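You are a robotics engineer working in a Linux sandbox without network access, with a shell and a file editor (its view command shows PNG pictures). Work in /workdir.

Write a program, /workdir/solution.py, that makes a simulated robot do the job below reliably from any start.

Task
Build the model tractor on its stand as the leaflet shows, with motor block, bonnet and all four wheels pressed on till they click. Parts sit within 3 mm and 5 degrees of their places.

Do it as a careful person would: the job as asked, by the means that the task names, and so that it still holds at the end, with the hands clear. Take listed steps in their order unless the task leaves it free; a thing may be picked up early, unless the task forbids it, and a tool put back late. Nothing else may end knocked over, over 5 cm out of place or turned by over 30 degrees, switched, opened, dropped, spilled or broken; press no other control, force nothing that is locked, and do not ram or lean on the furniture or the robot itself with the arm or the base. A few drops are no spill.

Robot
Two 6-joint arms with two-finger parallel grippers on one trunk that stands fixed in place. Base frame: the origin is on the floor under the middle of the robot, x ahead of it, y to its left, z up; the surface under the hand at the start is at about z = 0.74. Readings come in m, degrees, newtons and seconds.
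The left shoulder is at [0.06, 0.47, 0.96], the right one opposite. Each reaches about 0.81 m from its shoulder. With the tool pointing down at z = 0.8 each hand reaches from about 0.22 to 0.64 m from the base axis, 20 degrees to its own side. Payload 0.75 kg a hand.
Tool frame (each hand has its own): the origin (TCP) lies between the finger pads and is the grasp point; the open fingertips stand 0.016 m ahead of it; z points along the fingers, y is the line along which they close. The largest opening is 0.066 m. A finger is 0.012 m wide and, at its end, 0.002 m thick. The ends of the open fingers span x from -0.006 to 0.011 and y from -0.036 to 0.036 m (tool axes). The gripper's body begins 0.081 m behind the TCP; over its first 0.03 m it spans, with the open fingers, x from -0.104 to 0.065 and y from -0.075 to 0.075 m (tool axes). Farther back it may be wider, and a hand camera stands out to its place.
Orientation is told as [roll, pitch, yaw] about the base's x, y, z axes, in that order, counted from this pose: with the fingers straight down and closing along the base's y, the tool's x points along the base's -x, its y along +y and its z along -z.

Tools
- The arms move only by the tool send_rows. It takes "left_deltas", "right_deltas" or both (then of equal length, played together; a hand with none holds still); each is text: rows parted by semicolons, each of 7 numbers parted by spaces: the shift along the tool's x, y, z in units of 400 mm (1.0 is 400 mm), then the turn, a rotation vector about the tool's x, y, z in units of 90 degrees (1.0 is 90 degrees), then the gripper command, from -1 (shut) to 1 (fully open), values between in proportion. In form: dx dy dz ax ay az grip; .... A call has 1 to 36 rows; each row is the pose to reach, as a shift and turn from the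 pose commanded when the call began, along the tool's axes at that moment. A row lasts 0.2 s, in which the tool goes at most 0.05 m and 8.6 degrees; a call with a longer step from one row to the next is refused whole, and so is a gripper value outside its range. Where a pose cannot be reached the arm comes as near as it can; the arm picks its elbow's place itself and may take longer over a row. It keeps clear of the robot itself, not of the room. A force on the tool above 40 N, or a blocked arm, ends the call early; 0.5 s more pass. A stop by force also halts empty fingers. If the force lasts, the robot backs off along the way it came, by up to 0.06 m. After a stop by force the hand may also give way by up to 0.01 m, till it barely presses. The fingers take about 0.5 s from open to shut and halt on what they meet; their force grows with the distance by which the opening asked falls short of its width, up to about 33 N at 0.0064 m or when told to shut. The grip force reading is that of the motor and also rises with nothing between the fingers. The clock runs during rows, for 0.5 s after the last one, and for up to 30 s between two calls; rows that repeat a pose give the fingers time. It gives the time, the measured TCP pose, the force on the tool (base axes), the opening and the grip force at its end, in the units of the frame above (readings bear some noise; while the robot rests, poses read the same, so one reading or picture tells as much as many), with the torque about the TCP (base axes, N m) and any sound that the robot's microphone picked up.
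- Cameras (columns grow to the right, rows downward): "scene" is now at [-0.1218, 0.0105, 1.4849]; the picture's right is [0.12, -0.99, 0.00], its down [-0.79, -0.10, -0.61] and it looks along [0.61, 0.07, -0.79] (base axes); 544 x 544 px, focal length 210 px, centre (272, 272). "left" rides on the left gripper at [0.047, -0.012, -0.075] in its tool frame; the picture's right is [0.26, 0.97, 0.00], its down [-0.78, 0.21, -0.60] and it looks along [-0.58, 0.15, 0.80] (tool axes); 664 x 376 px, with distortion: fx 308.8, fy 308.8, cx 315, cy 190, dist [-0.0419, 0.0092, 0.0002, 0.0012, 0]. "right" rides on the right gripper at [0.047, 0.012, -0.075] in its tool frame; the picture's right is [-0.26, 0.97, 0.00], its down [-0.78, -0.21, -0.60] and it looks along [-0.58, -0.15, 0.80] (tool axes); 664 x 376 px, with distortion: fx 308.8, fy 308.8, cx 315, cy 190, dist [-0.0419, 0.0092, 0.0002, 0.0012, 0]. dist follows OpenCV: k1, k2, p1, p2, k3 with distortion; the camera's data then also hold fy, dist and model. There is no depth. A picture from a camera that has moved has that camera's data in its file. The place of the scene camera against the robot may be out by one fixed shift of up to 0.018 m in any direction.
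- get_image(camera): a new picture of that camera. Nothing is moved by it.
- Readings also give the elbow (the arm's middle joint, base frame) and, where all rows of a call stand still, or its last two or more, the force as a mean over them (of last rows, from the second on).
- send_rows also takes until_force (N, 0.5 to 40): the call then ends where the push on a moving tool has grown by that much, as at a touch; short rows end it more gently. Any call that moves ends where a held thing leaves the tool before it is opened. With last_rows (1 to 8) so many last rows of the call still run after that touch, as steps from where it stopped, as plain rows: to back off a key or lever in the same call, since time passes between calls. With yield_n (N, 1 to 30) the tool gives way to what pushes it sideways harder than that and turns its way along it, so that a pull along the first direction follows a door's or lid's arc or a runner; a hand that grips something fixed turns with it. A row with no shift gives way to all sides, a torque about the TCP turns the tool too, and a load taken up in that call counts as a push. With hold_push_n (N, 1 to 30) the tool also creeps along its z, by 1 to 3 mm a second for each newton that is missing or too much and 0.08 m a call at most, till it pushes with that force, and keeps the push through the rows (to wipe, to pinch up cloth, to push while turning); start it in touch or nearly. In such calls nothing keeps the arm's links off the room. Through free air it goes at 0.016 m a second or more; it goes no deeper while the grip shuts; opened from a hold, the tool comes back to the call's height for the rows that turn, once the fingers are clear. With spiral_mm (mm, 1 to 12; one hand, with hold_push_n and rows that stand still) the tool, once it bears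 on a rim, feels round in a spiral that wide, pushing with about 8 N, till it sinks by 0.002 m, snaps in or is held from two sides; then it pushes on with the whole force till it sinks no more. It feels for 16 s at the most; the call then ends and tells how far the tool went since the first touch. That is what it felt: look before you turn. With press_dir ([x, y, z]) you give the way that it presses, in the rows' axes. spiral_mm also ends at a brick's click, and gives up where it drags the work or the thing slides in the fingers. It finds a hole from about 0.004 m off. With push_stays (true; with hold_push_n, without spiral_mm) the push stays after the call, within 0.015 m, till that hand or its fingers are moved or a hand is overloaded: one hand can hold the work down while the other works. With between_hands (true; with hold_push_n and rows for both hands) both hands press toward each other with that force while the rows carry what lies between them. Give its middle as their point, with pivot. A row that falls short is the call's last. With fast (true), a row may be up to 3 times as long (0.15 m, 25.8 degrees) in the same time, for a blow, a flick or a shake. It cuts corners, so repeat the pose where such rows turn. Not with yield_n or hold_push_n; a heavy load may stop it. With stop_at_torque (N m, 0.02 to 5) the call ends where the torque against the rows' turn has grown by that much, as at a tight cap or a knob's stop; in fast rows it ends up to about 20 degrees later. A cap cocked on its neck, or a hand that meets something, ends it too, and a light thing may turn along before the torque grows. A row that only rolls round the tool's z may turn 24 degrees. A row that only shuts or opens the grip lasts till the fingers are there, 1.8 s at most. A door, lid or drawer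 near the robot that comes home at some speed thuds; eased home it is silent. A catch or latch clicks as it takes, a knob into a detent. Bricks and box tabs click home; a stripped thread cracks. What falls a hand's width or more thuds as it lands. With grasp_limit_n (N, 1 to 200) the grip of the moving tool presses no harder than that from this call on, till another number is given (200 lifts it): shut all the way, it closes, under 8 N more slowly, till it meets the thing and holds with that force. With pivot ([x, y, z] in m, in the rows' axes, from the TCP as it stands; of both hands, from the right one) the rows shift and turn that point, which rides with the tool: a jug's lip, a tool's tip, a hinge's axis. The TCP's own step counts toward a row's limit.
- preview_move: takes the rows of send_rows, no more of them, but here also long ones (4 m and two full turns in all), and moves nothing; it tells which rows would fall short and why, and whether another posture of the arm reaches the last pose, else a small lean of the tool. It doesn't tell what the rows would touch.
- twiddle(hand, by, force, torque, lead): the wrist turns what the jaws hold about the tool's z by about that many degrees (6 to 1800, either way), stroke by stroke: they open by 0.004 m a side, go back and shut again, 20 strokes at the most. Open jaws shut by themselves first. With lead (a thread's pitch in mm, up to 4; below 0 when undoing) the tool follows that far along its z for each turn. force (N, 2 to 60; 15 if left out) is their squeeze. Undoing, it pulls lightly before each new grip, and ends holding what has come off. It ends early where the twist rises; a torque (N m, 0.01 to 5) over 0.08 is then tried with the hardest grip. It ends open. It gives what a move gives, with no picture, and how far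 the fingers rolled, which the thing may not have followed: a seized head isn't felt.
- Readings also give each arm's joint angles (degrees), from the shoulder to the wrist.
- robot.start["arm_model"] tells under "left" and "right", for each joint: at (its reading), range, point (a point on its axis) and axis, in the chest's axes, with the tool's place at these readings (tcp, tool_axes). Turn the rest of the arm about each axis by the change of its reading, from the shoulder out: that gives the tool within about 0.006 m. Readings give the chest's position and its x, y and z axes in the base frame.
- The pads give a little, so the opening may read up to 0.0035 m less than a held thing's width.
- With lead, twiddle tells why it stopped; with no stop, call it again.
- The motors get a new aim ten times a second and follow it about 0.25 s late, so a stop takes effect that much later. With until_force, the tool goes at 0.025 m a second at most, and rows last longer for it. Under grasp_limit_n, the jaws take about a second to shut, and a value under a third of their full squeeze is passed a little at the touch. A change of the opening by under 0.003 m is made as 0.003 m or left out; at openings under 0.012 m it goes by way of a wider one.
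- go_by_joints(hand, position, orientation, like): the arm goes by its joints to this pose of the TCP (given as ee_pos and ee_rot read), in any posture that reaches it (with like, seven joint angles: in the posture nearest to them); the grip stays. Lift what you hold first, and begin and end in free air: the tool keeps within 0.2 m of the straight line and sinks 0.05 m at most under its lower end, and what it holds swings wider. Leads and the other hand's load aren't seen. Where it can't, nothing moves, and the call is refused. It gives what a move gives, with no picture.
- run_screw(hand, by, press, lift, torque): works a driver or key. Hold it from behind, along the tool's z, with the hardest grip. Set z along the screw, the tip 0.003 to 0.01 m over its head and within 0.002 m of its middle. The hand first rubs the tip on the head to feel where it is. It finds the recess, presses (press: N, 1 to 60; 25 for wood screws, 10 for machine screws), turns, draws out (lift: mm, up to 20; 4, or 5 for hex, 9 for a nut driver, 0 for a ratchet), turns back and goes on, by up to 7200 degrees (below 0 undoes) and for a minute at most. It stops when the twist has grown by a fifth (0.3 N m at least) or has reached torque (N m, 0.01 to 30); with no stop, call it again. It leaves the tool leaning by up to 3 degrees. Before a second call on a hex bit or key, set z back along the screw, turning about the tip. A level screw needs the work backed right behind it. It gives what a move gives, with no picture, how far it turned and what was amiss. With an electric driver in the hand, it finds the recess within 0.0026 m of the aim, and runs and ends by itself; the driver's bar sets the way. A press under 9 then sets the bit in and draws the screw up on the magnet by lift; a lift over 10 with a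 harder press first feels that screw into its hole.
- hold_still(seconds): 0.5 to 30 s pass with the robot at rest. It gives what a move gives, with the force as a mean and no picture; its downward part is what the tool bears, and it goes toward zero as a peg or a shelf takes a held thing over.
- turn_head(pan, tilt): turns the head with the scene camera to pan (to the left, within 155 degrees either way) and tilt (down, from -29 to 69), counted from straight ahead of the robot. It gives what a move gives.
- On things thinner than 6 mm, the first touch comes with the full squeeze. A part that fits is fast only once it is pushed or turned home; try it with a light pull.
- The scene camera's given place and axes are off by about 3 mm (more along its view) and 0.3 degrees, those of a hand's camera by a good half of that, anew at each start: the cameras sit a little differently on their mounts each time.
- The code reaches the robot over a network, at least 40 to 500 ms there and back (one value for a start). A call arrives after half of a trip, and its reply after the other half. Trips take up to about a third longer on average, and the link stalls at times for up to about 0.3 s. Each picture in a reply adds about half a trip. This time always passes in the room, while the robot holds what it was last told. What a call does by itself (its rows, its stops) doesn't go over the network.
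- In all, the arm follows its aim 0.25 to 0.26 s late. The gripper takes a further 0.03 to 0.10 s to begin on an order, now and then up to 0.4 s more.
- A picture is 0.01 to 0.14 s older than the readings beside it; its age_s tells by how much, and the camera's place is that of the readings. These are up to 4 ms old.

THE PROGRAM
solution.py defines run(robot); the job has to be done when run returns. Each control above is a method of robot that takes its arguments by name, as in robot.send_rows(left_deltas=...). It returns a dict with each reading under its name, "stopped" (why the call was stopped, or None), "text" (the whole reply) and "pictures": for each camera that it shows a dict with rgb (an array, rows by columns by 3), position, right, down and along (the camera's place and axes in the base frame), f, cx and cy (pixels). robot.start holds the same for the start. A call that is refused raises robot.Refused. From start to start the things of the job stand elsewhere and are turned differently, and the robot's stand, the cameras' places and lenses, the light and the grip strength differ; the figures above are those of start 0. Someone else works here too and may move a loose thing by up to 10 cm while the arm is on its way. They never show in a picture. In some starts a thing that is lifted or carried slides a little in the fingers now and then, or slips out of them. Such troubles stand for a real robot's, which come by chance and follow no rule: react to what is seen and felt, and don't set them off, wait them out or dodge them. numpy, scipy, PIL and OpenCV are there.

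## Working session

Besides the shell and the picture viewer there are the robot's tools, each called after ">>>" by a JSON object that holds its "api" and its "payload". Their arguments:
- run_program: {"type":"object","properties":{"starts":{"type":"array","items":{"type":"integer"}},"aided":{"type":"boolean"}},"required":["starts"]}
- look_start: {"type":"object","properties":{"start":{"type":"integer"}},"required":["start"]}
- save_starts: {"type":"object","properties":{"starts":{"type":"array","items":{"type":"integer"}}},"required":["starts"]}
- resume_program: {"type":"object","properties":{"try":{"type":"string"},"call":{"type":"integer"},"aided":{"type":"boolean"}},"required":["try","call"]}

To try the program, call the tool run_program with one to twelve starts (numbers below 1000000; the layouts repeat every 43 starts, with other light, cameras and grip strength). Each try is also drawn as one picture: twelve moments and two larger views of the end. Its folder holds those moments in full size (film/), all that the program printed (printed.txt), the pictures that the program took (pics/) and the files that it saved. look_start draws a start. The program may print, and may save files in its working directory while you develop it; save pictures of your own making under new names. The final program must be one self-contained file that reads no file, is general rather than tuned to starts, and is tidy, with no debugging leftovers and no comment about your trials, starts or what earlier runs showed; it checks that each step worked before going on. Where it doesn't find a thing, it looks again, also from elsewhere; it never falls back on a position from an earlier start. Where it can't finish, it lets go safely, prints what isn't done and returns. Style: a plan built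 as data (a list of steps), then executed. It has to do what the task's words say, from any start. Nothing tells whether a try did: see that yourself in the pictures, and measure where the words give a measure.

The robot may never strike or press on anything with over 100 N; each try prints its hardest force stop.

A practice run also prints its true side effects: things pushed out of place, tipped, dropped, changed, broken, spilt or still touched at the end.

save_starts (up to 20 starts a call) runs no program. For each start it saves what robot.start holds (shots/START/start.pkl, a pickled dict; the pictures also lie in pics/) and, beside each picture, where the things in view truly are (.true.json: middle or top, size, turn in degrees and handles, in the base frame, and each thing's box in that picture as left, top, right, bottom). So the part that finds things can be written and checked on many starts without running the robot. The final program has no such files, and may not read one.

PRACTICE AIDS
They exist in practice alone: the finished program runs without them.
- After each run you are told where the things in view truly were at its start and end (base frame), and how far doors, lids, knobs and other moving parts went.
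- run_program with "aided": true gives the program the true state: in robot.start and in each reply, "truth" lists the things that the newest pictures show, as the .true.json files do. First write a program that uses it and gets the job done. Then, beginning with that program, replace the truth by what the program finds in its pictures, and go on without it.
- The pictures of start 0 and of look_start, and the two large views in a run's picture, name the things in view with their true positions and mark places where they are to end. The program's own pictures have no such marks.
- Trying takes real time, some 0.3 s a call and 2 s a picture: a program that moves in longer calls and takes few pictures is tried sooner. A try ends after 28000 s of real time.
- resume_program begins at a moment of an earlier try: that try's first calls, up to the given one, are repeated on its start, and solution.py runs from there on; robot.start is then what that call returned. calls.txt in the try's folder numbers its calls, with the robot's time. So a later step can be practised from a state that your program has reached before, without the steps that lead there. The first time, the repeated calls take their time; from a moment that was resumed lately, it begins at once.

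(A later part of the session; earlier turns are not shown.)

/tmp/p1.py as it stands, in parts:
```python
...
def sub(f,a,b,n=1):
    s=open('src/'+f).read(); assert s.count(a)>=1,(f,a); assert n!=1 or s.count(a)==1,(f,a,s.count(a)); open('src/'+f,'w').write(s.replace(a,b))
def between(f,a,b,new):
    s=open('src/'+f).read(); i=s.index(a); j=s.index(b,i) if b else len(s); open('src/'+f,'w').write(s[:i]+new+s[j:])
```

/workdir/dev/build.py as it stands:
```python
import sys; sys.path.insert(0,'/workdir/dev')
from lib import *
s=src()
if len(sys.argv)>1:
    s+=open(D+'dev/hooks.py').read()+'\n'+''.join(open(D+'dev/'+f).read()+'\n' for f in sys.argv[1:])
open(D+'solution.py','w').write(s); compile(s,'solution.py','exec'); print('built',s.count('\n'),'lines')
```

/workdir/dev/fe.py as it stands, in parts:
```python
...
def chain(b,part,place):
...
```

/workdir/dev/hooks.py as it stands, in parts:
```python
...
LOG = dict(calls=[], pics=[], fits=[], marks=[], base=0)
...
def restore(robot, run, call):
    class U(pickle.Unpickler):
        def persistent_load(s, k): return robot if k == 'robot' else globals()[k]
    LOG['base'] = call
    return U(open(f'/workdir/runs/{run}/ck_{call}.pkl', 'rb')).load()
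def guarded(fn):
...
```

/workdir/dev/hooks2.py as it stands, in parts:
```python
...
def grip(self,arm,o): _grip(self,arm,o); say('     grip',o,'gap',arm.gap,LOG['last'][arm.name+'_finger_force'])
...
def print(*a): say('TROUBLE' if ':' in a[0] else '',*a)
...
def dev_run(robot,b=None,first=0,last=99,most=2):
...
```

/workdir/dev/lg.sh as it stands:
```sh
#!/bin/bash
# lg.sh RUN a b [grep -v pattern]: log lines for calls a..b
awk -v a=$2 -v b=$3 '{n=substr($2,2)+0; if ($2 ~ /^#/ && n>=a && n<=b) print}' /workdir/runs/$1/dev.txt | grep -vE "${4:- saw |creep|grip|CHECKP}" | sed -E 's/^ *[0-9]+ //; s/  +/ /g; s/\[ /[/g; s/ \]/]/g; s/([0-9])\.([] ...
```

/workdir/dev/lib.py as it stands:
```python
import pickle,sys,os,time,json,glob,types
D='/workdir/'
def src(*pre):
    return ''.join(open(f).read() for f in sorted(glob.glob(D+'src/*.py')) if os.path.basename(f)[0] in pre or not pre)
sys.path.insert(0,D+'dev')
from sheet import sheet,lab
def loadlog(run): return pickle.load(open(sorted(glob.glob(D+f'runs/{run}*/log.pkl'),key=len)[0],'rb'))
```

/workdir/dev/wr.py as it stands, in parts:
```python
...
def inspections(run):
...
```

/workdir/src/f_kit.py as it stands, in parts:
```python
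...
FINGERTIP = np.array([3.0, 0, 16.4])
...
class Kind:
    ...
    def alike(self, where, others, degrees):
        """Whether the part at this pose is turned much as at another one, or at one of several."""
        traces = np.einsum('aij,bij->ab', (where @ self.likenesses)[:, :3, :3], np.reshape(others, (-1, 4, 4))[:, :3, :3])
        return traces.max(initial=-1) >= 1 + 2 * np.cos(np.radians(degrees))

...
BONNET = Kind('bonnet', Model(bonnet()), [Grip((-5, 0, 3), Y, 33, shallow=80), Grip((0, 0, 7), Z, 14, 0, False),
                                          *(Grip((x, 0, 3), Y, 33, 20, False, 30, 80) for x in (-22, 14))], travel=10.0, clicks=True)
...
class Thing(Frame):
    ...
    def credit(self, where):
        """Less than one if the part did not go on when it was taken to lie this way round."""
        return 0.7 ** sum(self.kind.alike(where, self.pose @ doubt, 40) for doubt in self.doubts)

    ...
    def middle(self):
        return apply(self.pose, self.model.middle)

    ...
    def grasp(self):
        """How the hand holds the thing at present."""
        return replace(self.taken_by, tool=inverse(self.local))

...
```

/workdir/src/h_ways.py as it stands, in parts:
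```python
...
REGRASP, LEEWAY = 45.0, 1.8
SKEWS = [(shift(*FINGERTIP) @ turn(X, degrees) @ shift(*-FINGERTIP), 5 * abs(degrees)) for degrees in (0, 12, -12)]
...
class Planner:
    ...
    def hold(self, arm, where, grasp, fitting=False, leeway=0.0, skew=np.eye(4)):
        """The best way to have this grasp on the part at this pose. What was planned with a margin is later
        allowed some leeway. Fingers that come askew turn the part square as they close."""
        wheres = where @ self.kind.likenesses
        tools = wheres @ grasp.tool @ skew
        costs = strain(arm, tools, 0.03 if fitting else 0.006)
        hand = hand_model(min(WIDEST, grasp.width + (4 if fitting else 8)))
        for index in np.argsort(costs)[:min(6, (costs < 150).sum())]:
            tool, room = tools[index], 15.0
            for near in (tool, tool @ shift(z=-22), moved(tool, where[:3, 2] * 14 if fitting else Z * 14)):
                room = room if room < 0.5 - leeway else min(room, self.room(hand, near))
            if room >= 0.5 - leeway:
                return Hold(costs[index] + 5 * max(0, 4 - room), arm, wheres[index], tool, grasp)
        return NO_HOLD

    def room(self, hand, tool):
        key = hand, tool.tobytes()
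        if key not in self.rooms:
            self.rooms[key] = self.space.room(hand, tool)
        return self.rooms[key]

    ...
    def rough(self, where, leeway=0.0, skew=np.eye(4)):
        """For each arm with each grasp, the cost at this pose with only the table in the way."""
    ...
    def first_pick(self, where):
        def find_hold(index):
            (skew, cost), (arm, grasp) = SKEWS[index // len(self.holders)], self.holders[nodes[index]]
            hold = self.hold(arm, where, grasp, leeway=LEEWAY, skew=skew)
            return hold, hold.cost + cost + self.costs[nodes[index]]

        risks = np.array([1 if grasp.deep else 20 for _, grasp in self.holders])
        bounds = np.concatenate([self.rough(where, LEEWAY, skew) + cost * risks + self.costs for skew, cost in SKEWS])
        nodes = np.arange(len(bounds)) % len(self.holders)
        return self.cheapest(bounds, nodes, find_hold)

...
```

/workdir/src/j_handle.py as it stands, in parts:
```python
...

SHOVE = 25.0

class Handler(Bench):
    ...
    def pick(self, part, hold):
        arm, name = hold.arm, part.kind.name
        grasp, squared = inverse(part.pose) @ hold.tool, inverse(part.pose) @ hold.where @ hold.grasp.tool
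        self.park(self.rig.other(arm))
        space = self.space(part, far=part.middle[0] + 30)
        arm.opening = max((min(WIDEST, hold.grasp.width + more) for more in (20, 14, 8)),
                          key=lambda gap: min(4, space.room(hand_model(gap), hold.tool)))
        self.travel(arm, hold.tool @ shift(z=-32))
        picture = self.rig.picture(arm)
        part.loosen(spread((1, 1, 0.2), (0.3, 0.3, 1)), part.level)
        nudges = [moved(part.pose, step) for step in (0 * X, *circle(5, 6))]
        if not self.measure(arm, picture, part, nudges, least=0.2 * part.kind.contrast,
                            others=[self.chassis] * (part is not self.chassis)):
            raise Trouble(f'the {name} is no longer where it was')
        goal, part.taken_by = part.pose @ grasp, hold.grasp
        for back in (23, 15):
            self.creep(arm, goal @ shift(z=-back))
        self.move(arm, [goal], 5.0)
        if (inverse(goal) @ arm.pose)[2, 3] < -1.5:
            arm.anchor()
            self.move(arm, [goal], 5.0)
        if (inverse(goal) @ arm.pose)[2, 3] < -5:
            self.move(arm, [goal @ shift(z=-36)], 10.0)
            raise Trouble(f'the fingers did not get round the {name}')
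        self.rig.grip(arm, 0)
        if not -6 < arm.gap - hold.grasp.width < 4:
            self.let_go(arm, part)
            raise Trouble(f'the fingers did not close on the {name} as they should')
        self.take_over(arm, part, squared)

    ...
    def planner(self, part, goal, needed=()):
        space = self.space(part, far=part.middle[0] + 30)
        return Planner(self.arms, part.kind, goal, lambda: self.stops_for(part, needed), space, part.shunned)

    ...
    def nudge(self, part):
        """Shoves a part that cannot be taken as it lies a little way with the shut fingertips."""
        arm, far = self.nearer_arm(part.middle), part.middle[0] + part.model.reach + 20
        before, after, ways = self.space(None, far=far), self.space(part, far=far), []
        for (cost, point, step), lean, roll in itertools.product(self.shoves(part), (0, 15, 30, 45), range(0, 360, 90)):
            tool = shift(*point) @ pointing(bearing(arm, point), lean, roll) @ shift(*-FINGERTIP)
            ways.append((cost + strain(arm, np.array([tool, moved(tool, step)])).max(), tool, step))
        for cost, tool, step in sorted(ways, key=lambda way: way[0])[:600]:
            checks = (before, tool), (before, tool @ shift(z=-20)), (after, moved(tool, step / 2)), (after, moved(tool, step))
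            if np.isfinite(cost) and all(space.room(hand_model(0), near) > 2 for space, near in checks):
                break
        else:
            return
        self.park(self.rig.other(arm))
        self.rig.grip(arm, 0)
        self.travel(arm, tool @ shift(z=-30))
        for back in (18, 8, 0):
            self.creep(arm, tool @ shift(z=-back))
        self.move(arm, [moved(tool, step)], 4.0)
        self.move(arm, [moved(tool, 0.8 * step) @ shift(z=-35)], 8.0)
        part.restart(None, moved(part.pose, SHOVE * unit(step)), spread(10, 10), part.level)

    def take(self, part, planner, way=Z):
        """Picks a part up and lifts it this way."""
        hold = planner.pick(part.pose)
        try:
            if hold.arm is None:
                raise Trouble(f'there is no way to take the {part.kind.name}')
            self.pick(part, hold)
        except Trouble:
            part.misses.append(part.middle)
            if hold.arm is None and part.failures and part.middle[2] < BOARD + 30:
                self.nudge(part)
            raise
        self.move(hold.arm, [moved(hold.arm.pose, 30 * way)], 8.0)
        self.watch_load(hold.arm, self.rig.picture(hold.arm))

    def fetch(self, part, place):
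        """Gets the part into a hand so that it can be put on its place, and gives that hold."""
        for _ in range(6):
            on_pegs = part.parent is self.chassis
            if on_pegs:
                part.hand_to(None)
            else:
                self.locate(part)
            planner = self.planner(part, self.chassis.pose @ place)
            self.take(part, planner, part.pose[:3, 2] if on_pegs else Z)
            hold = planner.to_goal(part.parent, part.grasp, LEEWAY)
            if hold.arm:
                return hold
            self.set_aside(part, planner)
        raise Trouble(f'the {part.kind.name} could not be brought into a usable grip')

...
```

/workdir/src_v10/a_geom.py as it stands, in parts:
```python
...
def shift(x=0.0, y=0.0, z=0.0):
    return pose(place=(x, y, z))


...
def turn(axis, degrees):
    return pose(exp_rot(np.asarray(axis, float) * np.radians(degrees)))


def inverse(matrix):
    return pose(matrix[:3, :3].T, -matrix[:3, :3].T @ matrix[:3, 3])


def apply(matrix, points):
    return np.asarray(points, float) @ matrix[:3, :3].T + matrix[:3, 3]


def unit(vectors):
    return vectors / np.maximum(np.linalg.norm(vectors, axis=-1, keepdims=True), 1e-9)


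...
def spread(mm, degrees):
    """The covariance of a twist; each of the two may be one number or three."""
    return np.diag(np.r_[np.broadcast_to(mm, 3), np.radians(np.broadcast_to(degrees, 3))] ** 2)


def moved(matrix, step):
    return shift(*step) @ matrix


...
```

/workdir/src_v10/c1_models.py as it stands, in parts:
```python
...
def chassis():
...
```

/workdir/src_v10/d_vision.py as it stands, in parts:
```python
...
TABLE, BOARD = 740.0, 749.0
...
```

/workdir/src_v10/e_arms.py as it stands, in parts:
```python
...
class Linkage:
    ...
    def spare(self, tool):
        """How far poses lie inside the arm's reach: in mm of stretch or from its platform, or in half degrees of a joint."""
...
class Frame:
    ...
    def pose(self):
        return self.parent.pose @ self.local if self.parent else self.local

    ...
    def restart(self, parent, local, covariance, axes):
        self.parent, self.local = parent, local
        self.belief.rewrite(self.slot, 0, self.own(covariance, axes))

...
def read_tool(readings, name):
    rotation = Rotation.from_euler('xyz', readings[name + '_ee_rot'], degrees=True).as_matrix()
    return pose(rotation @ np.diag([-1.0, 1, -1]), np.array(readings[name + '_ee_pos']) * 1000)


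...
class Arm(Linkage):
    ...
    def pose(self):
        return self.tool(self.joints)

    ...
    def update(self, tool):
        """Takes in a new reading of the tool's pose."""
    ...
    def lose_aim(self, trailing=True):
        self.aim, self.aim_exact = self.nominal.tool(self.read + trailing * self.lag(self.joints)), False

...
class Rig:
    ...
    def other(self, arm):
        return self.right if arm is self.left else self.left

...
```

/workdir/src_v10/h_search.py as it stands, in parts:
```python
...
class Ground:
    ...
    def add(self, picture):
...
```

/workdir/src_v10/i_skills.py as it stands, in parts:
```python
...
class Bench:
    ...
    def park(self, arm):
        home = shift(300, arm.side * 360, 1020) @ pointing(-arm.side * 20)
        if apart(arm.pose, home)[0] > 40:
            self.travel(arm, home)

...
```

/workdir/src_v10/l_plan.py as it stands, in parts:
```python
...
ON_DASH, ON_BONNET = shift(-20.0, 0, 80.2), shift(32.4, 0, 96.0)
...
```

```bash
cd /workdir; dev/lg.sh 023_start332 346 491 'CHECKP|creep|grip|saw . chassis|land|>>' 170 | head -75; dev/lg.sh 023_start305 341 446 'CHECKP|creep|grip|saw . chassis|land|>>|brace' 150 | head -60
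```

```text
#348 < refind_chassis
#350 saw l grille 0.44 102 [-0.6 -0 -0.4] [-0.1 -1.2 0.2]
#350 < sits True grille@[443 38 820] tilt1 yaw7 TRUE[-1 0 1] tilt0 yaw7
#356 ways 7456/0.41 6485/0.35 4418/0.35 3375/0.36
#360 saw r bonnet 0.33 147 [-0 -0 -0.2] [0.1 0.2 0.4]
#360 < inspect True bonnet@[358 -399 754] tilt8 yaw-99 TRUE[-2 0 -3] tilt0 yaw80
#360 < pick Hold(33 right w33 tcp[360 -393 763] z[-0.17 -0.3 -0.94] x[0.1 0.9 -0.3] inpart z[0.3 -0 -1] y[0 1 0] p[-6 0 20])
#362 saw r bonnet 0.36 254 [-0.3 -2.5 -2.2] [9.2 -0.9 0.4]
#366 < pick bonnet@[354 -398 752] tilt5 yaw-98
#368 saw r bonnet 0.29 319 [0.5 -0 -0] [0.3 1.9 0.7]
#368 FITTING bonnet right z [0.29 0.03 -0.96] x [-1 -0.1 -0.3]
#370 saw r bonnet 0.29 319 [-0 -0 -0.1] [-0.2 0 -0.1]
#370 f.watch True [-3.8 2.2 31.9] r[-0.2 0.3 -0.1] F [-9 -15 -3] 
#375 f.push 5 [0.1 0.9 9.1] r[0.3 -0.6 0.3] F [4 8 10] 
#376 f.push 5 2.0 [0.8 1.5 8.9] r[0.5 -1 0.5] F [2 3 6] 
#378 feel_round went [-1.6 -3.8 -0.3] press [-0.26 -0.26 -0.93] dt 18
#378 f.engage False [-1.2 -2 8.6] r[0.3 -0.5 2] F [2 2 6] 
#380 saw r bonnet 0.3 321 [-0.1 -0 0.3] [0.1 -1.6 0]
#380 f.watch True [-1.2 0.5 32.1] r[0.5 -2.5 2.3] F [8 14 -3] 
#382 saw l bonnet 0.27 119 [0.5 0.3 0.5] [-0.4 0.8 0.3]
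#383 f.witness True [-0.3 1.6 35.3] r[0.4 -2 2.8] F [6 10 -3] 
#388 f.push 5 [0.9 0.4 9.4] r[0 -0.2 0.1] F [-1 -1 7] 
#389 f.push 5 2.0 [1 0.1 9.4] r[-0.3 -0 -0] F [-5 -7 7] 
#391 feel_round went [-0.8 -3.3 0.2] press [-0.26 -0.25 -0.93] dt 18
#391 f.engage False [-0.2 -3 9.6] r[0.2 -0.1 1.4] F [-8 -13 -0] 
#393 saw r bonnet 0.28 318 [-0.5 -0 -0] [0.1 -1 -0.3]
#393 f.watch True [-0.3 -2.9 31.7] r[0.3 -1.2 1.1] F [5 7 -5] 
#395 saw l bonnet 0.26 99 [0.5 0.3 0.3] [-0 0.2 0.2]
#396 f.witness True [0.5 -2 35.2] r[0.5 -1.3 1.5] F [2 2 -4] 
#401 f.push 5 [1.8 -0.2 9.4] r[0.1 -0.6 -0] F [-5 -9 7] 
#402 f.push 5 2.0 [2.8 0.5 9.2] r[0.1 -1 0.2] F [1 3 12] 
#404 feel_round went [0.8 -1.1 0.4] press [-0.26 -0.24 -0.94] dt 18
#404 f.engage False [3.4 -0.7 9.6] r[-0.4 -0.3 1.5] F [-7 -11 0] 
#406 saw r bonnet 0.31 321 [-0.4 -0.2 -0.3] [0.2 -0.6 -0.1]
#406 f.watch True [5.3 2 34.1] r[0.2 -1.2 1.6] F [8 12 -2] 
#408 saw l bonnet 0.32 95 [0.5 0.2 0.6] [0 0.2 0.2]
#409 f.witness True [6 2.5 36.2] r[0.5 -1.3 1.9] F [6 10 -2] 
#414 f.push 5 [-0.4 1.5 9.4] r[0.1 -0.4 0.3] F [-5 -9 7] 
#415 f.push 5 2.0 [0 1.8 9.4] r[-0 -0.7 0.5] F [-1 -2 8] 
#417 feel_round went [-0.2 1 -0.3] press [-0.25 -0.24 -0.94] dt 18
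#417 f.engage False [-0.1 2.8 9.1] r[-0.1 -0.3 1.6] F [-8 -13 2] 
#418 < stop Hold(128 right w33 tcp[354 -405 758] z[0.05 0.25 -0.97] x[-0.2 -1 -0.3] inpart z[0.3 -0 -1] y[0 1 -0] p[-6 -0 18])
#420 saw r bonnet 0.32 318 [-0.8 0.1 0.1] [0.1 -0.8 -0.4]
#425 < put bonnet@[356 -399 753] tilt0 yaw80
#425 TROUBLE fit the bonnet: the bonnet does not go on
#428 < refind_chassis
#430 saw l grille 0.45 97 [-0.5 -0 -0.5] [0.1 -1.3 -0.1]
#430 < sits True grille@[444 38 820] tilt1 yaw7 TRUE[-2 -0 1] tilt0 yaw7
#436 ways 7824/0.41 6653/0.35 3493/0.32 3148/0.36
#440 saw r bonnet 0.44 187 [-0.3 -0.1 -0.7] [-0.4 0.1 0.1]
#440 < inspect True bonnet@[355 -398 752] tilt5 yaw-101 TRUE[-0 1 -1] tilt0 yaw-101
#440 < pick Hold(59 right w33 tcp[358 -386 760] z[-0.13 -0.23 -0.96] x[-0.2 -1 0.3] inpart z[0.3 -0 -1] y[-0 -1 -0] p[-12 0 18])
#442 saw r bonnet 0.35 231 [0.2 0.2 0.5] [0.5 0.3 -0.1]
#446 < pick bonnet@[355 -398 753] tilt4 yaw-102
#448 saw r bonnet 0.48 279 [1.6 -0.6 0.4] [3.9 -0.2 0.3]
#448 < stop Hold(132 right w33 tcp[356 -411 757] z[0.02 0.26 -0.97] x[-0.2 1 0.3] inpart z[0.3 -0.1 -1] y[-0 -1 0.1] p[-12 1 17])
#450 saw r bonnet 0.43 285 [-0 0.1 -0.1] [0.1 -0.3 -0]
#455 < put bonnet@[354 -399 753] tilt0 yaw100
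#460 ways 7644/0.41 6887/0.34 3669/0.35 3182/0.33
#464 saw r bonnet 0.31 241 [-0.4 -0 0.4] [-0.4 0.2 0.1]
#464 < inspect True bonnet@[354 -399 754] tilt9 yaw100 TRUE[-2 0 -3] tilt0 yaw100
#464 < pick Hold(61 right w33 tcp[357 -411 761] z[-0.2 0.24 -0.95] x[-0.1 1 0.3] inpart z[0.3 0 -1] y[-0 -1 0] p[-12 -0 18])
#466 saw r bonnet 0.48 228 [-1.1 0.4 -2.2] [-5.9 0.4 -0]
#470 < pick bonnet@[353 -400 752] tilt3 yaw100
#472 saw r bonnet 0.37 289 [0.7 -0.1 1.4] [-1 -0.1 -0.2]
#472 FITTING bonnet right z [0.26 0.05 -0.97] x [1 0.1 0.3]
#475 saw r bonnet 0.27 289 [0 0 -0.1] [-0.4 0.1 -0]
#475 f.watch True [-2 1.1 33.9] r[-0.5 0.2 0.2] F [2 2 1] 
#480 f.push 5 [0.7 -1.2 8.9] r[0.4 -0 -0.3] F [5 8 5] 
#481 f.push 5 2.0 [0.8 -0.9 6] r[0.7 0 -0.6] F [-2 -2 -1] 
#481 f.engage True [0.8 -0.9 6] r[0.7 0 -0.6] F [-2 -2 -1] 
#482 f.push 4 0.0 [0.9 -0.8 6] r[0.8 0 -0.8] F [3 6 3] 
#483 f.push 6 1.5 [0.5 -1.1 2.4] r[0.8 0.1 -0.9] F [-2 -4 0] 
#485 saw r bonnet 0.25 288 [0 0 -0] [-0 1.3 -0.1]
#485 f.watch True [-0.4 -0 2.4] r[1.1 1.2 -1] F [5 11 4] 
#341 saw l rear wheel 0.4 191 [0.7 0.2 0.1] [0.2 -0.1 -0.8]
#341 FITTING rear wheel left z [-0.01 0.01 -1] x [-0.9 0.4 0]
#343 saw l rear wheel 0.5 170 [0.1 0 -0.9] [0.7 -1.6 0.1]
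#343 f.watch True [2.2 0.1 37.1] r[0.4 -1.6 0.6] F [-11 10 -2] 
#346 saw r rear wheel 0.45 100 [-0.4 0.1 -0] [-0.1 0.1 -0.2]
#347 f.witness True [0.4 0.6 36.8] r[0.3 -1.6 0.3] F [-5 6 0] 
#353 saw l rear wheel 0.5 169 [0.2 -0.2 0.2] [0 0.3 -0]
#353 f.watch True [-0.6 -0.9 38.6] r[0.3 -1.2 0.4] F [-0 1 -1] 
#358 f.push 5 [-0.9 -0.4 15.1] r[-0.3 0.2 -0.3] F [-5 12 2] 
#359 f.push 5 2.0 [-3.8 -0.9 15.1] r[-0.1 0.6 -0.6] F [2 6 1] 
#359 f.engage False [-3.8 -0.9 15.1] r[-0.1 0.6 -0.6] F [2 6 1] 
#362 saw l rear wheel 0.5 171 [0.1 -0.1 0.2] [-0 0.3 0.4]
#362 f.watch True [-4.7 -3.1 36.2] r[-0.1 1.1 -0.1] F [11 -12 -5] 
#363 route right [404 -34 887] legs 2 short 3.41 cpu 0.4
#365 saw r rear wheel 0.49 92 [-0.1 -0 0.1] [-0.1 0.3 0.1]
#366 f.witness True [-3.9 -0.6 35.9] r[-0.2 1.3 -0.3] F [7 -7 -4] 
#372 saw l rear wheel 0.51 177 [0.1 -0 0.1] [-0 0 0.1]
#372 NOT SEEN left chassis
#372 f.watch False [-2.4 3.7 36.3] r[-0.1 1.3 -0.5] F [2 -2 -2] 
#377 f.push 5 [-0.3 0.4 14.7] r[0 0 -0.2] F [5 3 2] 
#378 f.push 5 2.0 [-1.5 0.3 14.7] r[0.2 0.1 -0.4] F [4 4 2] 
#380 feel_round went [-3.7 -4.9 3.1] press [-0.66 -0.75 0.06] dt 12
#382 f.engage True [1.3 2.1 9] r[4.1 10.2 -2.1] F [1 -2 6] 
#383 f.push 4 0.0 [1.6 2.4 8.6] r[4.1 10.1 -2.1] F [2 4 5] 
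#384 f.push 6 1.5 [1.6 2.5 8.5] r[4.5 9.7 -2] F [0 8 3] 
#385 f.push 8 2.5 [1.4 2.6 8.1] r[4.9 9.1 -1.8] F [-8 22 -1] 
#387 saw l rear wheel 0.42 175 [-0.2 -0.1 0.4] [-0.1 0.7 0.1]
#387 NOT SEEN left chassis
#387 f.watch False [1.3 2.1 8.7] r[4.6 9.3 -1.9] F [-2 2 3] 
#387 f.slide_on False [1.3 2.1 8.7] r[4.6 9.3 -1.9] F [-2 2 3] 
#390 saw l rear wheel 0.48 188 [-0.1 0 0.1] [-0.1 0.1 -0.1]
#390 f.watch True [3.9 -1.4 36.6] r[4.4 9.4 -1.9] F [9 -10 -3] 
#393 saw r rear wheel 0.49 91 [-0.2 0 0.1] [0 0.2 -0]
#394 f.witness True [4.1 0.4 36.4] r[4.4 9.6 -2.1] F [7 -7 -3] 
#400 saw l rear wheel 0.47 190 [0.1 -0.1 -0.1] [-0.1 -0.2 0.1]
#400 f.watch True [6 4.8 37] r[4.6 9.4 -2.4] F [2 -2 -2] 
#405 f.push 5 [-0.7 0.2 14.6] r[0.3 0.7 -0.3] F [-10 16 0] 
#406 f.push 5 2.0 [-1.9 0.7 14.3] r[0.4 0.8 -0.3] F [-2 11 -0] 
#408 feel_round went [-7.7 3 -4.6] press [-0.66 -0.75 0.06] dt 15
#410 f.engage False [2.7 -7.1 13.9] r[1.7 6.6 0] F [-8 10 -1] 
#413 saw l rear wheel 0.47 188 [0 -0.3 -0] [-0 -0.1 0.5]
#413 f.watch True [2.7 -6.6 37] r[1.7 6.8 0.2] F [9 -9 -4] 
#414 route right [404 -34 887] legs 2 short 3.42 cpu 0.3
#416 saw r rear wheel 0.45 77 [-0.4 -0.2 -0.1] [-0.1 0.2 -0.1]
#417 f.witness True [2.9 -4.7 36.7] r[1.5 6.9 -0] F [6 -6 -4] 
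#423 saw l rear wheel 0.48 192 [0.2 0.1 0.1] [0 -0.2 -0.3]
#423 f.watch True [4.9 -0.6 38.8] r[1.7 6.8 -0.6] F [2 -2 -2] 
#428 f.push 5 [0 0 16.1] r[0 0.6 -0.1] F [-0 7 2] 
#429 f.push 5 2.0 [0.4 0.2 16] r[0.1 0.9 0.2] F [-3 9 -0] 
#431 feel_round went [-4 1.5 -0.6] press [-0.66 -0.75 0.06] dt 15
#433 f.engage False [3.6 -2.3 15.6] r[2.6 8.8 0.1] F [-8 10 -1] 
#435 < stop Hold(79 left w21 tcp[490 381 817] z[-0 0 -1] x[-1 0 0] inpart z[-0.5 -0.9 0] y[0 0 1] p[32 11 10])
#438 saw l rear wheel 0.55 190 [0 0.2 0] [0.2 0.1 -0.2]
#443 feel_round went [-2.3 0.5 -1.9] press [-0.64 0.13 -0.76] dt 9
#446 < put rear wheel@[511 380 791] tilt91 yaw177
#446 TROUBLE fit the right rear wheel: the rear wheel does not go on
```

```bash
cd /workdir; python3 - <<'E'
import re,glob,collections,numpy as np
S=collections.defaultdict(list)
for d in sorted(glob.glob('runs/023_start*/dev.txt')+glob.glob('runs/01[79]_start*/dev.txt')):
    ways=None; failed=set()
    for l in open(d):
        m=re.search(r' ways (.*)',l)
        if m: ways=[float(x.split('/')[0]) for x in m.group(1).split()]
        m=re.search(r'TROUBLE.*the ([a-z ]+) does not go on',l)
        if m: failed.add(m.group(1).split('the ')[-1])
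        m=re.search(r'#(\d+) +< inspect True (.*?)@\[.*?\] tilt(\d+) yaw(-?\d+) TRUE\[(.*?)\] tilt(\d+) yaw(-?\d+)',l)
        if m:
            k=m.group(2); e,t=int(m.group(3)),int(m.group(6)); off=[float(x) for x in m.group(5).split()]
            if np.hypot(*off[:2])>12: continue
            dy=abs((int(m.group(4))-int(m.group(7))+180)%360-180)
            wrong=abs(e-t)>40 or (dy>40 and t<30 and k in('motor block','grille','dash','bonnet','seat','mudguard'))
            S[k].append((wrong,k in failed,round(ways[1]/ways[0],2) if len(ways)>1 else 0,d.split('start')[1][:3],m.group(1),e,t))
for k,v in S.items(): print(k,len(v),'ratios>0.85:',sum(x[2]>.85 for x in v),'wrong:',[x[1:] for x in v if x[0]])
E
```

```text
motor block 108 ratios>0.85: 0 wrong: [(False, 0.85, '73/', '149', 3, 0)]
grille 43 ratios>0.85: 0 wrong: []
dash 44 ratios>0.85: 1 wrong: []
bonnet 66 ratios>0.85: 30 wrong: [(False, 0.86, '60/', '272', 7, 0), (True, 0.87, '332', '360', 8, 0)]
rear wheel 66 ratios>0.85: 0 wrong: []
front wheel 45 ratios>0.85: 0 wrong: []
ballast 52 ratios>0.85: 7 wrong: [(False, 0.85, '54/', '473', 1, 90), (True, 0.76, '54/', '572', 89, 0), (True, 0.75, '54/', '621', 93, 0), (False, 0.93, '58/', '612', 3, 90), (True, 0.77, '58/', '711', 87, 0), (True, 0.75, '58/', '759', 87, 0), (True, 0.74, '58/', '807', 87, 0)]
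seat 41 ratios>0.85: 0 wrong: []
mudguard 90 ratios>0.85: 0 wrong: []
roll bar 36 ratios>0.85: 0 wrong: []
steering wheel 33 ratios>0.85: 0 wrong: []
air cleaner 34 ratios>0.85: 0 wrong: []
exhaust 25 ratios>0.85: 0 wrong: []
```

```bash
cd /workdir; python3 - <<'E'
exec(open('/tmp/p1.py').read())
sub('f_kit.py',"return 0.7 ** sum(self.kind.alike(where, self.pose @ doubt, 40) for doubt in self.doubts)","return 0.93 ** sum(self.kind.alike(where, self.pose @ doubt, 40) for doubt in self.doubts) ** 2")
E
grep -l restore dev/x*.py; grep -h -B1 -A6 "restore(" dev/x[1-5].py | head -30; sed -n 1,46p dev/hooks.py; sed -n '/^class Rig/,$p' src/e_arms.py; ls runs/023_start337/ck*; sed -n 200,240p runs/023_start337/calls.txt | cut -c1-60 | head -42 | paste - - -
```

```text
dev/x9.py


# ================================================================ dev hooks
import builtins, pickle, time, os, sys, traceback, copy, glob
np.set_printoptions(precision=2, suppress=True, linewidth=170)
LOG = dict(calls=[], pics=[], fits=[], marks=[], base=0)
_out = open('dev.txt', 'w', buffering=1)
def ncall(): return LOG['base'] + len(LOG['calls'])
def say(*a):
    builtins.print('%4.0f #%d' % (LOG.get('t', 0), ncall()), *[np.round(x, 2) if isinstance(x, float) else x for x in a], file=_out)
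class Proxy:
    def __init__(s, r): s.r = r; s.start = r.start; s.Refused = r.Refused; s.truth = {}; s.all_truth = []
    def __getattr__(s, name):
        def call(**kw):
            rep = getattr(s.r, name)(**kw)
            LOG['calls'].append((name, kw, {k: v for k, v in rep.items() if k != 'pictures'}))
            LOG['t'] = rep.get('time_s', LOG.get('t', 0))
            if name != 'get_image': LOG['last'] = LOG['calls'][-1][2]
            if rep.get('truth') is not None: s.truth = rep['truth']; s.all_truth += list(s.truth)
            extra = [l for l in rep['text'].split('\n') if l.strip() and not l.startswith(('left_', 'right_', 'left joints', 'right joints', 'chest', 'time_s', 'head pan', 'stops so far'))]
            if extra and name != 'get_image': say('   >>', ' | '.join(extra)[:400])
            if name == 'get_image': LOG['pics'].append(dict(pic={k: v for k, v in rep['pictures'][kw['camera']].items() if k != 'rgb'}, cam=kw['camera'], truth=rep.get('truth'), call=ncall(), fits=[]))
            return rep
        return call
_develop = Rig.develop
def develop(self, arm, picture):
    _develop(self, arm, picture)
    if LOG['pics']: LOG['pics'][-1].update(pose=picture.pose, white=picture.white, gap=arm.gap, mount=arm.camera.local, read=arm.read, tool=arm.pose, other=(self.other(arm).pose, self.other(arm).gap))
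    picture.number = len(LOG['pics']) - 1
    return picture
Rig.develop = develop
_absorb = Belief.absorb
def absorb(self, viewer, frame, fit):
    exp, cov, _ = self.relation(viewer, frame); name = frame.kind.name if hasattr(frame, 'kind') else 'fingers'
    c = shift(*frame.model.middle) if hasattr(frame, 'model') else np.eye(4)
    d = untwist(inverse(exp @ c) @ fit.in_camera @ c)
    _absorb(self, viewer, frame, fit)
    if not fit.edges: return
    LOG['pics'][-1]['fits'].append((name, fit.in_camera, fit.support)); LOG['pics'][-1]['pose2'] = viewer.pose
    say('  saw', viewer.parent.name[0], name, fit.support, fit.edges, d[:3].round(1), np.degrees(d[3:]).round(1))
Belief.absorb = absorb
class Pk(pickle.Pickler):
    def persistent_id(s, o):
        if isinstance(o, Proxy): return 'robot'
        if isinstance(o, type) and globals().get(o.__name__) is o and o.__module__ == Rig.__module__: return o.__name__
        if isinstance(o, Kind): return next(k for k, v in globals().items() if v is o)
class Rig:
    """The robot's controls, with the book-keeping that they need."""

    def __init__(self, robot):
        self.robot, self.belief, self.clicks = robot, Belief(), 0
        self.arms = self.left, self.right = [Arm(name, robot.start, self.belief) for name in ('left', 'right')]

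    def other(self, arm):
        return self.right if arm is self.left else self.left

    def note(self, reply):
        """Takes in a reply. True if the motion fell short. A stop of either arm changes what both are commanded."""
        for arm in self.arms:
            arm.update(read_tool(reply, arm.name))
            arm.gap = reply[arm.name + '_finger_gap'] * 1000
            if 'now the measured one' in reply['text']:
                arm.lose_aim(trailing=False)
            elif f'{arm.name} hand out of reach' in reply['text']:
                arm.lose_aim()
        self.clicks += reply['text'].count('snap') + reply['text'].count('click')
        return bool(reply['stopped']) or 'out of reach' in reply['text']

    def play(self, plan, **manner):
        """Sends one arm or both through commanded poses, one a row. True if the motion fell short."""
        for first in range(0, max(map(len, plan.values())), 36):
            pieces = {arm: aims[first:first + 36] for arm, aims in plan.items()}
            reply = self.robot.send_rows(**{arm.name + '_deltas': arm.rows(piece) for arm, piece in pieces.items()}, **manner)
            for arm, piece in pieces.items():
                arm.aim = piece[-1]
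            if self.note(reply):
                return True
        return False

    def command(self, arm, orders, pace):
        aims = arm.aims_through(orders, pace)
        return self.play({arm: aims + aims[-1:]})

    def command_together(self, orders, rows=5):
        """Takes both arms, in step with each other, a short way to their joint angles."""
        ways = {arm: np.linspace(arm.nominal.angles(arm.aim), order, rows + 1)[1:] for arm, order in orders.items()}
        return self.play({arm: [arm.nominal.tool(joints) for joints in (*way, way[-1])] for arm, way in ways.items()})

    def grip(self, arm, opening):
        arm.opening = min(opening, WIDEST)
        self.play({arm: [arm.aim]})

    def resync(self, arm):
        """At first and after a stop the commanded pose is known only roughly; an absolute move in free air makes it exact."""
        if not arm.aim_exact:
            angles = Rotation.from_matrix(arm.aim[:3, :3] @ np.diag([-1.0, 1, -1])).as_euler('xyz', degrees=True)
            with suppress(self.robot.Refused):
                reply = self.robot.go_by_joints(hand=arm.name, position=list(arm.aim[:3, 3] / 1000), orientation=list(angles))
                arm.aim_exact = not self.note(reply)

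    def picture(self, arm):
        picture = Picture(self.robot.get_image(camera=arm.name)['pictures'][arm.name])
        arm.update(picture.read_pose @ inverse(arm.mount))
        return self.develop(arm, picture)

    def develop(self, arm, picture):
        """Gives a picture its pose, the fingers' place in it and the table's white."""
        picture.pose = arm.camera.pose
        picture.block(finger_model(round(arm.gap, 1)), arm.pose)
        picture.block(hand_model(round(self.other(arm).gap)), self.other(arm).pose)
        grid = picture.grid(6).reshape(-1, 2)
        x, y, _ = picture.ground(grid).T
        column, row = grid[picture.shows(grid) & (x > 260) & (x < 660) & (abs(y) < 480)].T
        if len(row) > 50:
            rgb = cv2.blur(picture.rgb, (3, 3))[row, column]
            red = rgb[:, 0] / arm.cast[0]
            picture.white = (arm.cast * np.percentile(red[red > 0.5 * np.percentile(red, 93)], 60)).astype(np.float32)
            bright, red_over_green, green_over_blue = picture.tones(rgb).T
            table = rgb[(bright > -0.25) & (abs(red_over_green) < 0.08) & (abs(green_over_blue) < 0.1) & (rgb.max(1) < 250)]
            if len(table) > 100:
                arm.cast += (np.median(table / table[:, 1:2], axis=0) - arm.cast) * len(table) / (len(table) + 1000)
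        picture.restore_clipped()
        return picture
runs/023_start337/ck_147.pkl
runs/023_start337/ck_174.pkl
runs/023_start337/ck_203.pkl
runs/023_start337/ck_298.pkl
runs/023_start337/ck_341.pkl
runs/023_start337/ck_381.pkl
runs/023_start337/ck_409.pkl
runs/023_start337/ck_443.pkl
runs/023_start337/ck_478.pkl
runs/023_start337/ck_504.pkl
runs/023_start337/ck_534.pkl
runs/023_start337/ck_560.pkl
runs/023_start337/ck_57.pkl
runs/023_start337/ck_592.pkl
runs/023_start337/ck_620.pkl
runs/023_start337/ck_650.pkl
runs/023_start337/ck_697.pkl
runs/023_start337/ck_80.pkl
200 496.0 s get_image	201 498.2 s send_rows	202 500.8 s send_rows
203 501.1 s get_image	204 508.1 s send_rows	205 509.3 s go_by_joints
206 513.0 s send_rows	207 513.3 s get_image	208 517.3 s send_rows
209 517.6 s get_image	210 531.5 s send_rows	211 531.9 s get_image
212 539.9 s send_rows	213 540.2 s get_image	214 555.9 s send_rows
215 556.2 s get_image	216 558.9 s send_rows	217 560.3 s send_rows
218 562.1 s send_rows	219 563.4 s send_rows	220 565.5 s send_rows
221 568.2 s send_rows	222 572.3 s send_rows	223 573.5 s send_rows
224 577.1 s send_rows	225 577.5 s get_image	226 583.0 s send_rows
227 584.4 s send_rows	228 588.2 s send_rows	229 588.5 s get_image
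230 592.1 s send_rows	231 592.4 s get_image	232 604.0 s send_rows
233 604.3 s get_image	234 612.3 s send_rows	235 612.6 s get_image
236 621.2 s send_rows	237 624.6 s send_rows	238 624.9 s get_image
239 630.3 s send_rows	240 634.0 s send_rows	
```

```bash
cd /workdir; cat > dev/x10.py <<'E'
CAP=1400
def main(robot):
    b=restore(robot,'023_start337',203); LOG['base']=225
    LOG['last']=robot.start
    for arm in b.arms:
        arm.update(read_tool(robot.start,arm.name)); arm.gap=robot.start[arm.name+'_finger_gap']*1000; arm.opening=round(arm.gap); arm.lose_aim()
    for p in b.parts:
        if p.kind is BONNET: p.restart(None,shift(655,-270,749)@turn(Z,109),spread(10,10),shift(655,-270,749)); p.failures=1
    dev_run(robot,b,5,6)
run=guarded(main)
E
python3 dev/build.py hooks2.py x10.py
```

```text
built 3037 lines
```

>>> {"api": "resume_program", "payload": {"try": "023_start337", "call": 225, "aided": true}}

```text
start 337: the program ran to its end; ended at 1075 s after 151 calls; force stops 0; side effects: none; picture: runs/024_start337/film.png
truly, at the start (base frame, m): tractor chassis on its stand middle [0.479, 0.033, 0.784], turned -77.0 degrees; radiator grille middle [0.382, 0.22, 0.764], turned -171.0 degrees; dash and fuel tank middle [0.388, 0.402, 0.771], turned -69.0 degrees; steering wheel middle [0.504, -0.111, 0.757], turned 11.0 degrees; exhaust stack middle [0.604, -0.181, 0.773], turned 100.0 degrees; air cleaner middle [0.521, -0.199, 0.76], turned -117.0 degrees; brown tractor seat middle [0.533, 0.274, 0.766], turned -125.0 degrees; roll bar middle [0.4, -0.139, 0.789], turned -85.0 degrees; front ballast middle [0.467, 0.297, 0.758], turned 96.0 degrees; mudguard middle [0.382, 0.296, 0.766], turned -67.0 degrees; mudguard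 middle [0.358, -0.198, 0.766], turned -171.0 degrees; grey motor block middle [0.656, 0.289, 0.763], turned -51.0 degrees; teal bonnet middle [0.646, -0.273, 0.76], turned -161.0 degrees; rear tractor wheel middle [0.528, 0.371, 0.791], turned 10.0 degrees; front tractor wheel middle [0.423, 0.362, 0.773], turned 6.0 degrees; rear tractor wheel middle [0.524, -0.308, 0.791], turned 11.0 degrees
truly, at the end (base frame, m): tractor chassis on its stand middle [0.374, 0.047, 0.784], turned -75.0 degrees; radiator grille middle [0.312, 0.03, 0.821], turned -75.0 degrees; dash and fuel tank middle [0.394, 0.052, 0.842], turned -73.0 degrees; steering wheel middle [0.504, -0.111, 0.757], turned 11.0 degrees; exhaust stack middle [0.604, -0.181, 0.773], turned 100.0 degrees; air cleaner middle [0.521, -0.199, 0.76], turned -117.0 degrees; brown tractor seat middle [0.533, 0.274, 0.766], turned -125.0 degrees; roll bar middle [0.4, -0.139, 0.789], turned -85.0 degrees; front ballast middle [0.467, 0.297, 0.758], turned 97.0 degrees; mudguard middle [0.382, 0.296, 0.766], turned -67.0 degrees; mudguard middle [0.358, -0.198, 0.766], turned -171.0 degrees; grey motor block middle [0.352, 0.04, 0.825], turned -75.0 degrees; teal bonnet middle [0.673, -0.287, 0.757], turned -156.0 degrees; rear tractor wheel middle [0.528, 0.371, 0.791], turned 8.0 degrees; front tractor wheel middle [0.423, 0.362, 0.773], turned 6.0 degrees; rear tractor wheel middle [0.524, -0.308, 0.792], turned 6.0 degrees
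END ['fit the bonnet']
```

```bash
cd /workdir; dev/lg.sh 024_start337 225 400 'CHECKP|saw . chassis|ways|refind' 200 | head -90
```

```text
#225 ===== 5 fit the bonnet
#228 grip 66.0 gap 65.7 0.0
#237 saw r bonnet 0.39 205 [-0.1 0.5 0.3] [0.3 -0.2 0.3]
#237 < inspect True bonnet@[662 -267 758] tilt16 yaw109 TRUE[5 1 -1] tilt16 yaw109
#237 < pick NOHOLD
#238 grip 0 gap 0.0 24.1
#240 creep [0.4 0.6 1.1] 0.4
#241 creep [-0.7 1.7 -1.2] 0.4
#242 creep [-0.7 1.8 -0.2] 0.3
#244 TROUBLE fit the bonnet: there is no way to take the bonnet
#250 grip 66.0 gap 66.0 0.1
#258 saw r bonnet 0.44 205 [0.1 -0.6 -0.9] [-0.7 -0.6 0.2]
#258 < inspect True bonnet@[647 -276 761] tilt2 yaw113 TRUE[4 1 -1] tilt0 yaw112
#258 < pick Hold(166 right w33 tcp[644 -280 774] z[0.31 -0.13 -0.94] x[-0.4 0.9 -0.3] inpart z[-0.3 -0.2 -0.9] y[0.1 -1 0.2] p[-2 3 24])
#260 saw r bonnet 0.49 211 [0.2 0.5 1.7] [0.2 -0.2 -0.3]
#261 creep [0.6 0.4 -0.1] 0.5
#262 creep [-0.6 2.6 -0.6] 0.4
#264 grip 0 gap 0.0 23.7
#265 grip 16 gap 15.9 0.1
#266 TROUBLE fit the bonnet: the fingers did not close on the bonnet as they should
#271 grip 66.0 gap 66.0 0.0
#279 saw r bonnet 0.47 233 [-0.1 0.1 0.2] [0.3 -0.1 0]
#279 < inspect True bonnet@[670 -269 756] tilt12 yaw110 TRUE[5 1 -0] tilt12 yaw110
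#279 < pick NOHOLD
#280 grip 0 gap 0.0 23.6
#282 creep [1 -0.3 1.2] 0.2
#283 creep [0.2 0.3 0.5] 0.1
#284 creep [-0.4 0.1 -0] 0.2
#286 TROUBLE fit the bonnet: there is no way to take the bonnet
#291 grip 66.0 gap 65.7 0.0
#299 saw r bonnet 0.48 246 [-0.1 0.2 0.3] [0.5 -0 0]
#299 < inspect True bonnet@[656 -277 759] tilt18 yaw112 TRUE[5 1 -0] tilt18 yaw114
#299 < pick NOHOLD
#300 grip 0 gap 0.0 23.6
#302 creep [-0.7 -0.5 -0.1] 0.3
#303 creep [-0.9 1.4 -0.2] 0.3
#304 creep [0.5 0.5 0.5] 0.2
#306 TROUBLE fit the bonnet: there is no way to take the bonnet
#312 grip 66.0 gap 66.0 0.0
#320 saw r bonnet 0.53 196 [-0.1 -0.2 -0.1] [-0.5 -0.1 -0]
#320 < inspect True bonnet@[648 -288 760] tilt1 yaw101 TRUE[5 1 -0] tilt0 yaw101
#320 < pick Hold(162 right w33 tcp[645 -291 773] z[0.26 -0.2 -0.94] x[-0.2 0.9 -0.3] inpart z[-0.3 -0.2 -0.9] y[0.1 -1 0.2] p[-2 3 24])
#322 saw r bonnet 0.53 213 [0.6 0.1 1.4] [-0.1 -0.3 -0.1]
#323 creep [0.4 1.6 2.1] 0.4
#324 creep [1.1 -0.2 0.7] 0.4
#326 grip 0 gap 31.2 30.7
#326 < pick bonnet@[647 -288 761] tilt11 yaw104
#327 >> stopped in row 3 (right hand): the held thing left the tool; the commanded pose is now the measured one
#327 TROUBLE fit the bonnet: the bonnet slipped out of the fingers
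#335 grip 66.0 gap 66.0 0.0
#343 saw r bonnet 0.44 218 [0 0.2 0.3] [0.7 -0.2 0.2]
#343 < inspect True bonnet@[667 -283 756] tilt14 yaw104 TRUE[5 0 -0] tilt15 yaw104
#343 < pick NOHOLD
#344 grip 0 gap 0.0 24.3
#346 creep [0.5 0.6 0] 0.5
#347 creep [-0.6 -1.5 -0.7] 0.4
#348 creep [-0.6 1.3 0.5] 0.5
#350 TROUBLE fit the bonnet: there is no way to take the bonnet
#356 grip 66.0 gap 66.0 0.1
#364 saw r bonnet 0.47 204 [0.2 -0.4 -0.9] [-0.8 -0.5 0.1]
#364 < inspect True bonnet@[652 -293 760] tilt2 yaw111 TRUE[5 1 -0] tilt0 yaw111
#364 < pick Hold(172 right w33 tcp[650 -296 773] z[0.22 0.09 -0.97] x[0.4 -0.9 -0] inpart z[0 -0.2 -1] y[-0 1 -0.2] p[-2 3 24])
#366 saw r bonnet 0.43 243 [0.1 0.3 0.6] [0.2 0.1 0.1]
#367 creep [-0.4 0.9 0] 0.5
#368 creep [-0.8 -1.6 -0.8] 0.4
#370 grip 0 gap 0.0 21.1
#371 grip 16 gap 15.9 0.0
#372 TROUBLE fit the bonnet: the fingers did not close on the bonnet as they should
#375 FAILED fit the bonnet
#376 END ['fit the bonnet']
#376 real 720.02 cpu 141.05
```

```bash
cd /workdir; cat > /tmp/e33.py <<'E'
exec(open('/tmp/p1.py').read())
between('h_ways.py',"        risks = np.array(","        nodes = np.arange(len(bounds))",
'''        shallow = np.array([0 if grasp.deep else np.inf for _, grasp in self.holders])
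        bounds = np.concatenate([self.rough(where, LEEWAY, skew) + self.costs + (cost and cost + shallow) for skew, cost in SKEWS])
''')
sub('h_ways.py',"Fingers that come askew turn the part square as they close.","Fingers that come askew turn the part square as they close, if they reach deep enough.")
sub('j_handle.py','''            if hold.arm is None and part.failures and part.middle[2] < BOARD + 30:
                self.nudge(part)
''','')
sub('j_handle.py','''            planner = self.planner(part, self.chassis.pose @ place)
            self.take(part, planner, part.pose''','''            planner = self.planner(part, self.chassis.pose @ place)
            if part.failures and not on_pegs and planner.pick(part.pose).arm is None and self.nudge(part):
                continue
            self.take(part, planner, part.pose''')
sub('j_handle.py','''a little way with the shut fingertips."""''','''a little way with the shut fingertips. False if there is no room."""''')
sub('j_handle.py','''        else:
            return
        self.park(self.rig.other(arm))
        self.rig.grip(arm, 0)
''','''        else:
            return False
        self.park(self.rig.other(arm))
        self.rig.grip(arm, 0)
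''')
sub('j_handle.py','''        part.restart(None, moved(part.pose, SHOVE * unit(step)), spread(10, 10), part.level)
''','''        part.misses.append(part.middle)
        part.restart(None, moved(part.pose, SHOVE * unit(step)), spread(10, 10), part.level)
        return True
''')
sub('j_handle.py','SHOVE = 25.0','SHOVE = 28.0')
sub('j_handle.py',"for _ in range(6):\n            on_pegs","for _ in range(7):\n            on_pegs")
E
python3 /tmp/e33.py; python3 dev/build.py hooks2.py x8.py; cat > /tmp/t24.py <<'E'
import sys; sys.argv=['x']; __name__='x'; exec(open('/workdir/dev/fe.py').read())
run='023_start337'
b=restore(run,203)
part=[p for p in b.parts if p.kind is BONNET][0]
ins=[i for i in inspections('024_start337') if i['kind'] is BONNET]
b.park=lambda a:None; b.rig.grip=lambda a,o:None
b.travel=lambda a,t:print('  travel',a.name,apply(t,FINGERTIP).round(),t[:3,2].round(2),t[:3,1].round(1),'spare',a.spare(t).round())
b.creep=lambda a,t:None
b.move=lambda a,p,s:print('  move',apply(p[0],FINGERTIP).round())
for i in (ins[1],ins[4],ins[6]):
    part.restart(None,i['where'],spread(1,1),i['where'])
    for k in range(3):
        t=time.time(); c=chain(b,part,ON_BONNET); print(part.middle.round(),c,'%.1f'%(time.time()-t))
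        if c[-1]!='NONE':
            h=b.planner(part,b.chassis.pose@ON_BONNET).pick(part.pose); print('   ',(inverse(h.where)@h.tool)[:3].round(2).T); break
        t=time.time(); b.nudge(part); print('  nudge %.1f'%(time.time()-t))
E
export OMP_NUM_THREADS=1; python3 /tmp/t24.py
```

```text
built 3031 lines
[ 647. -276.  760.] ['NONE'] 7.7
  travel right [ 661. -266.  790.] [ 0.2  0.1 -1. ] [-0.3  0.9  0. ] spare 15.0
  move [ 638. -281.  761.]
  move [ 635. -280.  795.]
  nudge 5.1
[ 622. -290.  760.] ['30r5'] 0.6
    [[ 1.  -0.  -0.3]
 [ 0.  -1.   0. ]
 [-0.3  0.  -1. ]
 [-3.6  0.  19.6]]
[ 648. -288.  760.] ['NONE'] 4.2
  travel right [ 666. -290.  790.] [ 0.2  0.1 -1. ] [-0.3  1.   0. ] spare 18.0
  move [ 638. -288.  761.]
  move [ 636. -291.  795.]
  nudge 4.8
[ 620. -288.  760.] ['34r5'] 0.6
    [[-1.   0.  -0. ]
 [-0.   1.  -0. ]
 [-0.   0.  -1. ]
 [-2.  -0.  19.4]]
[ 652. -293.  759.] ['NONE'] 4.7
  travel right [ 677. -305.  780.] [ 0.5  0.1 -0.9] [-0.3  1.   0. ] spare 35.0
  move [ 661. -319.  754.]
  move [ 650. -320.  784.]
  nudge 5.1
[ 628. -307.  759.] ['41r5'] 0.8
    [[-1.   0.   0. ]
 [-0.   1.  -0. ]
 [ 0.   0.  -1. ]
 [-2.   0.  19.4]]
```

```bash
cd /workdir; cp -r src src_v11; python3 dev/build.py hooks2.py x8.py; python3 -m py_compile solution.py && tail -3 solution.py
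```

```text
built 3031 lines
CAP=3100
run=guarded(dev_run)
```

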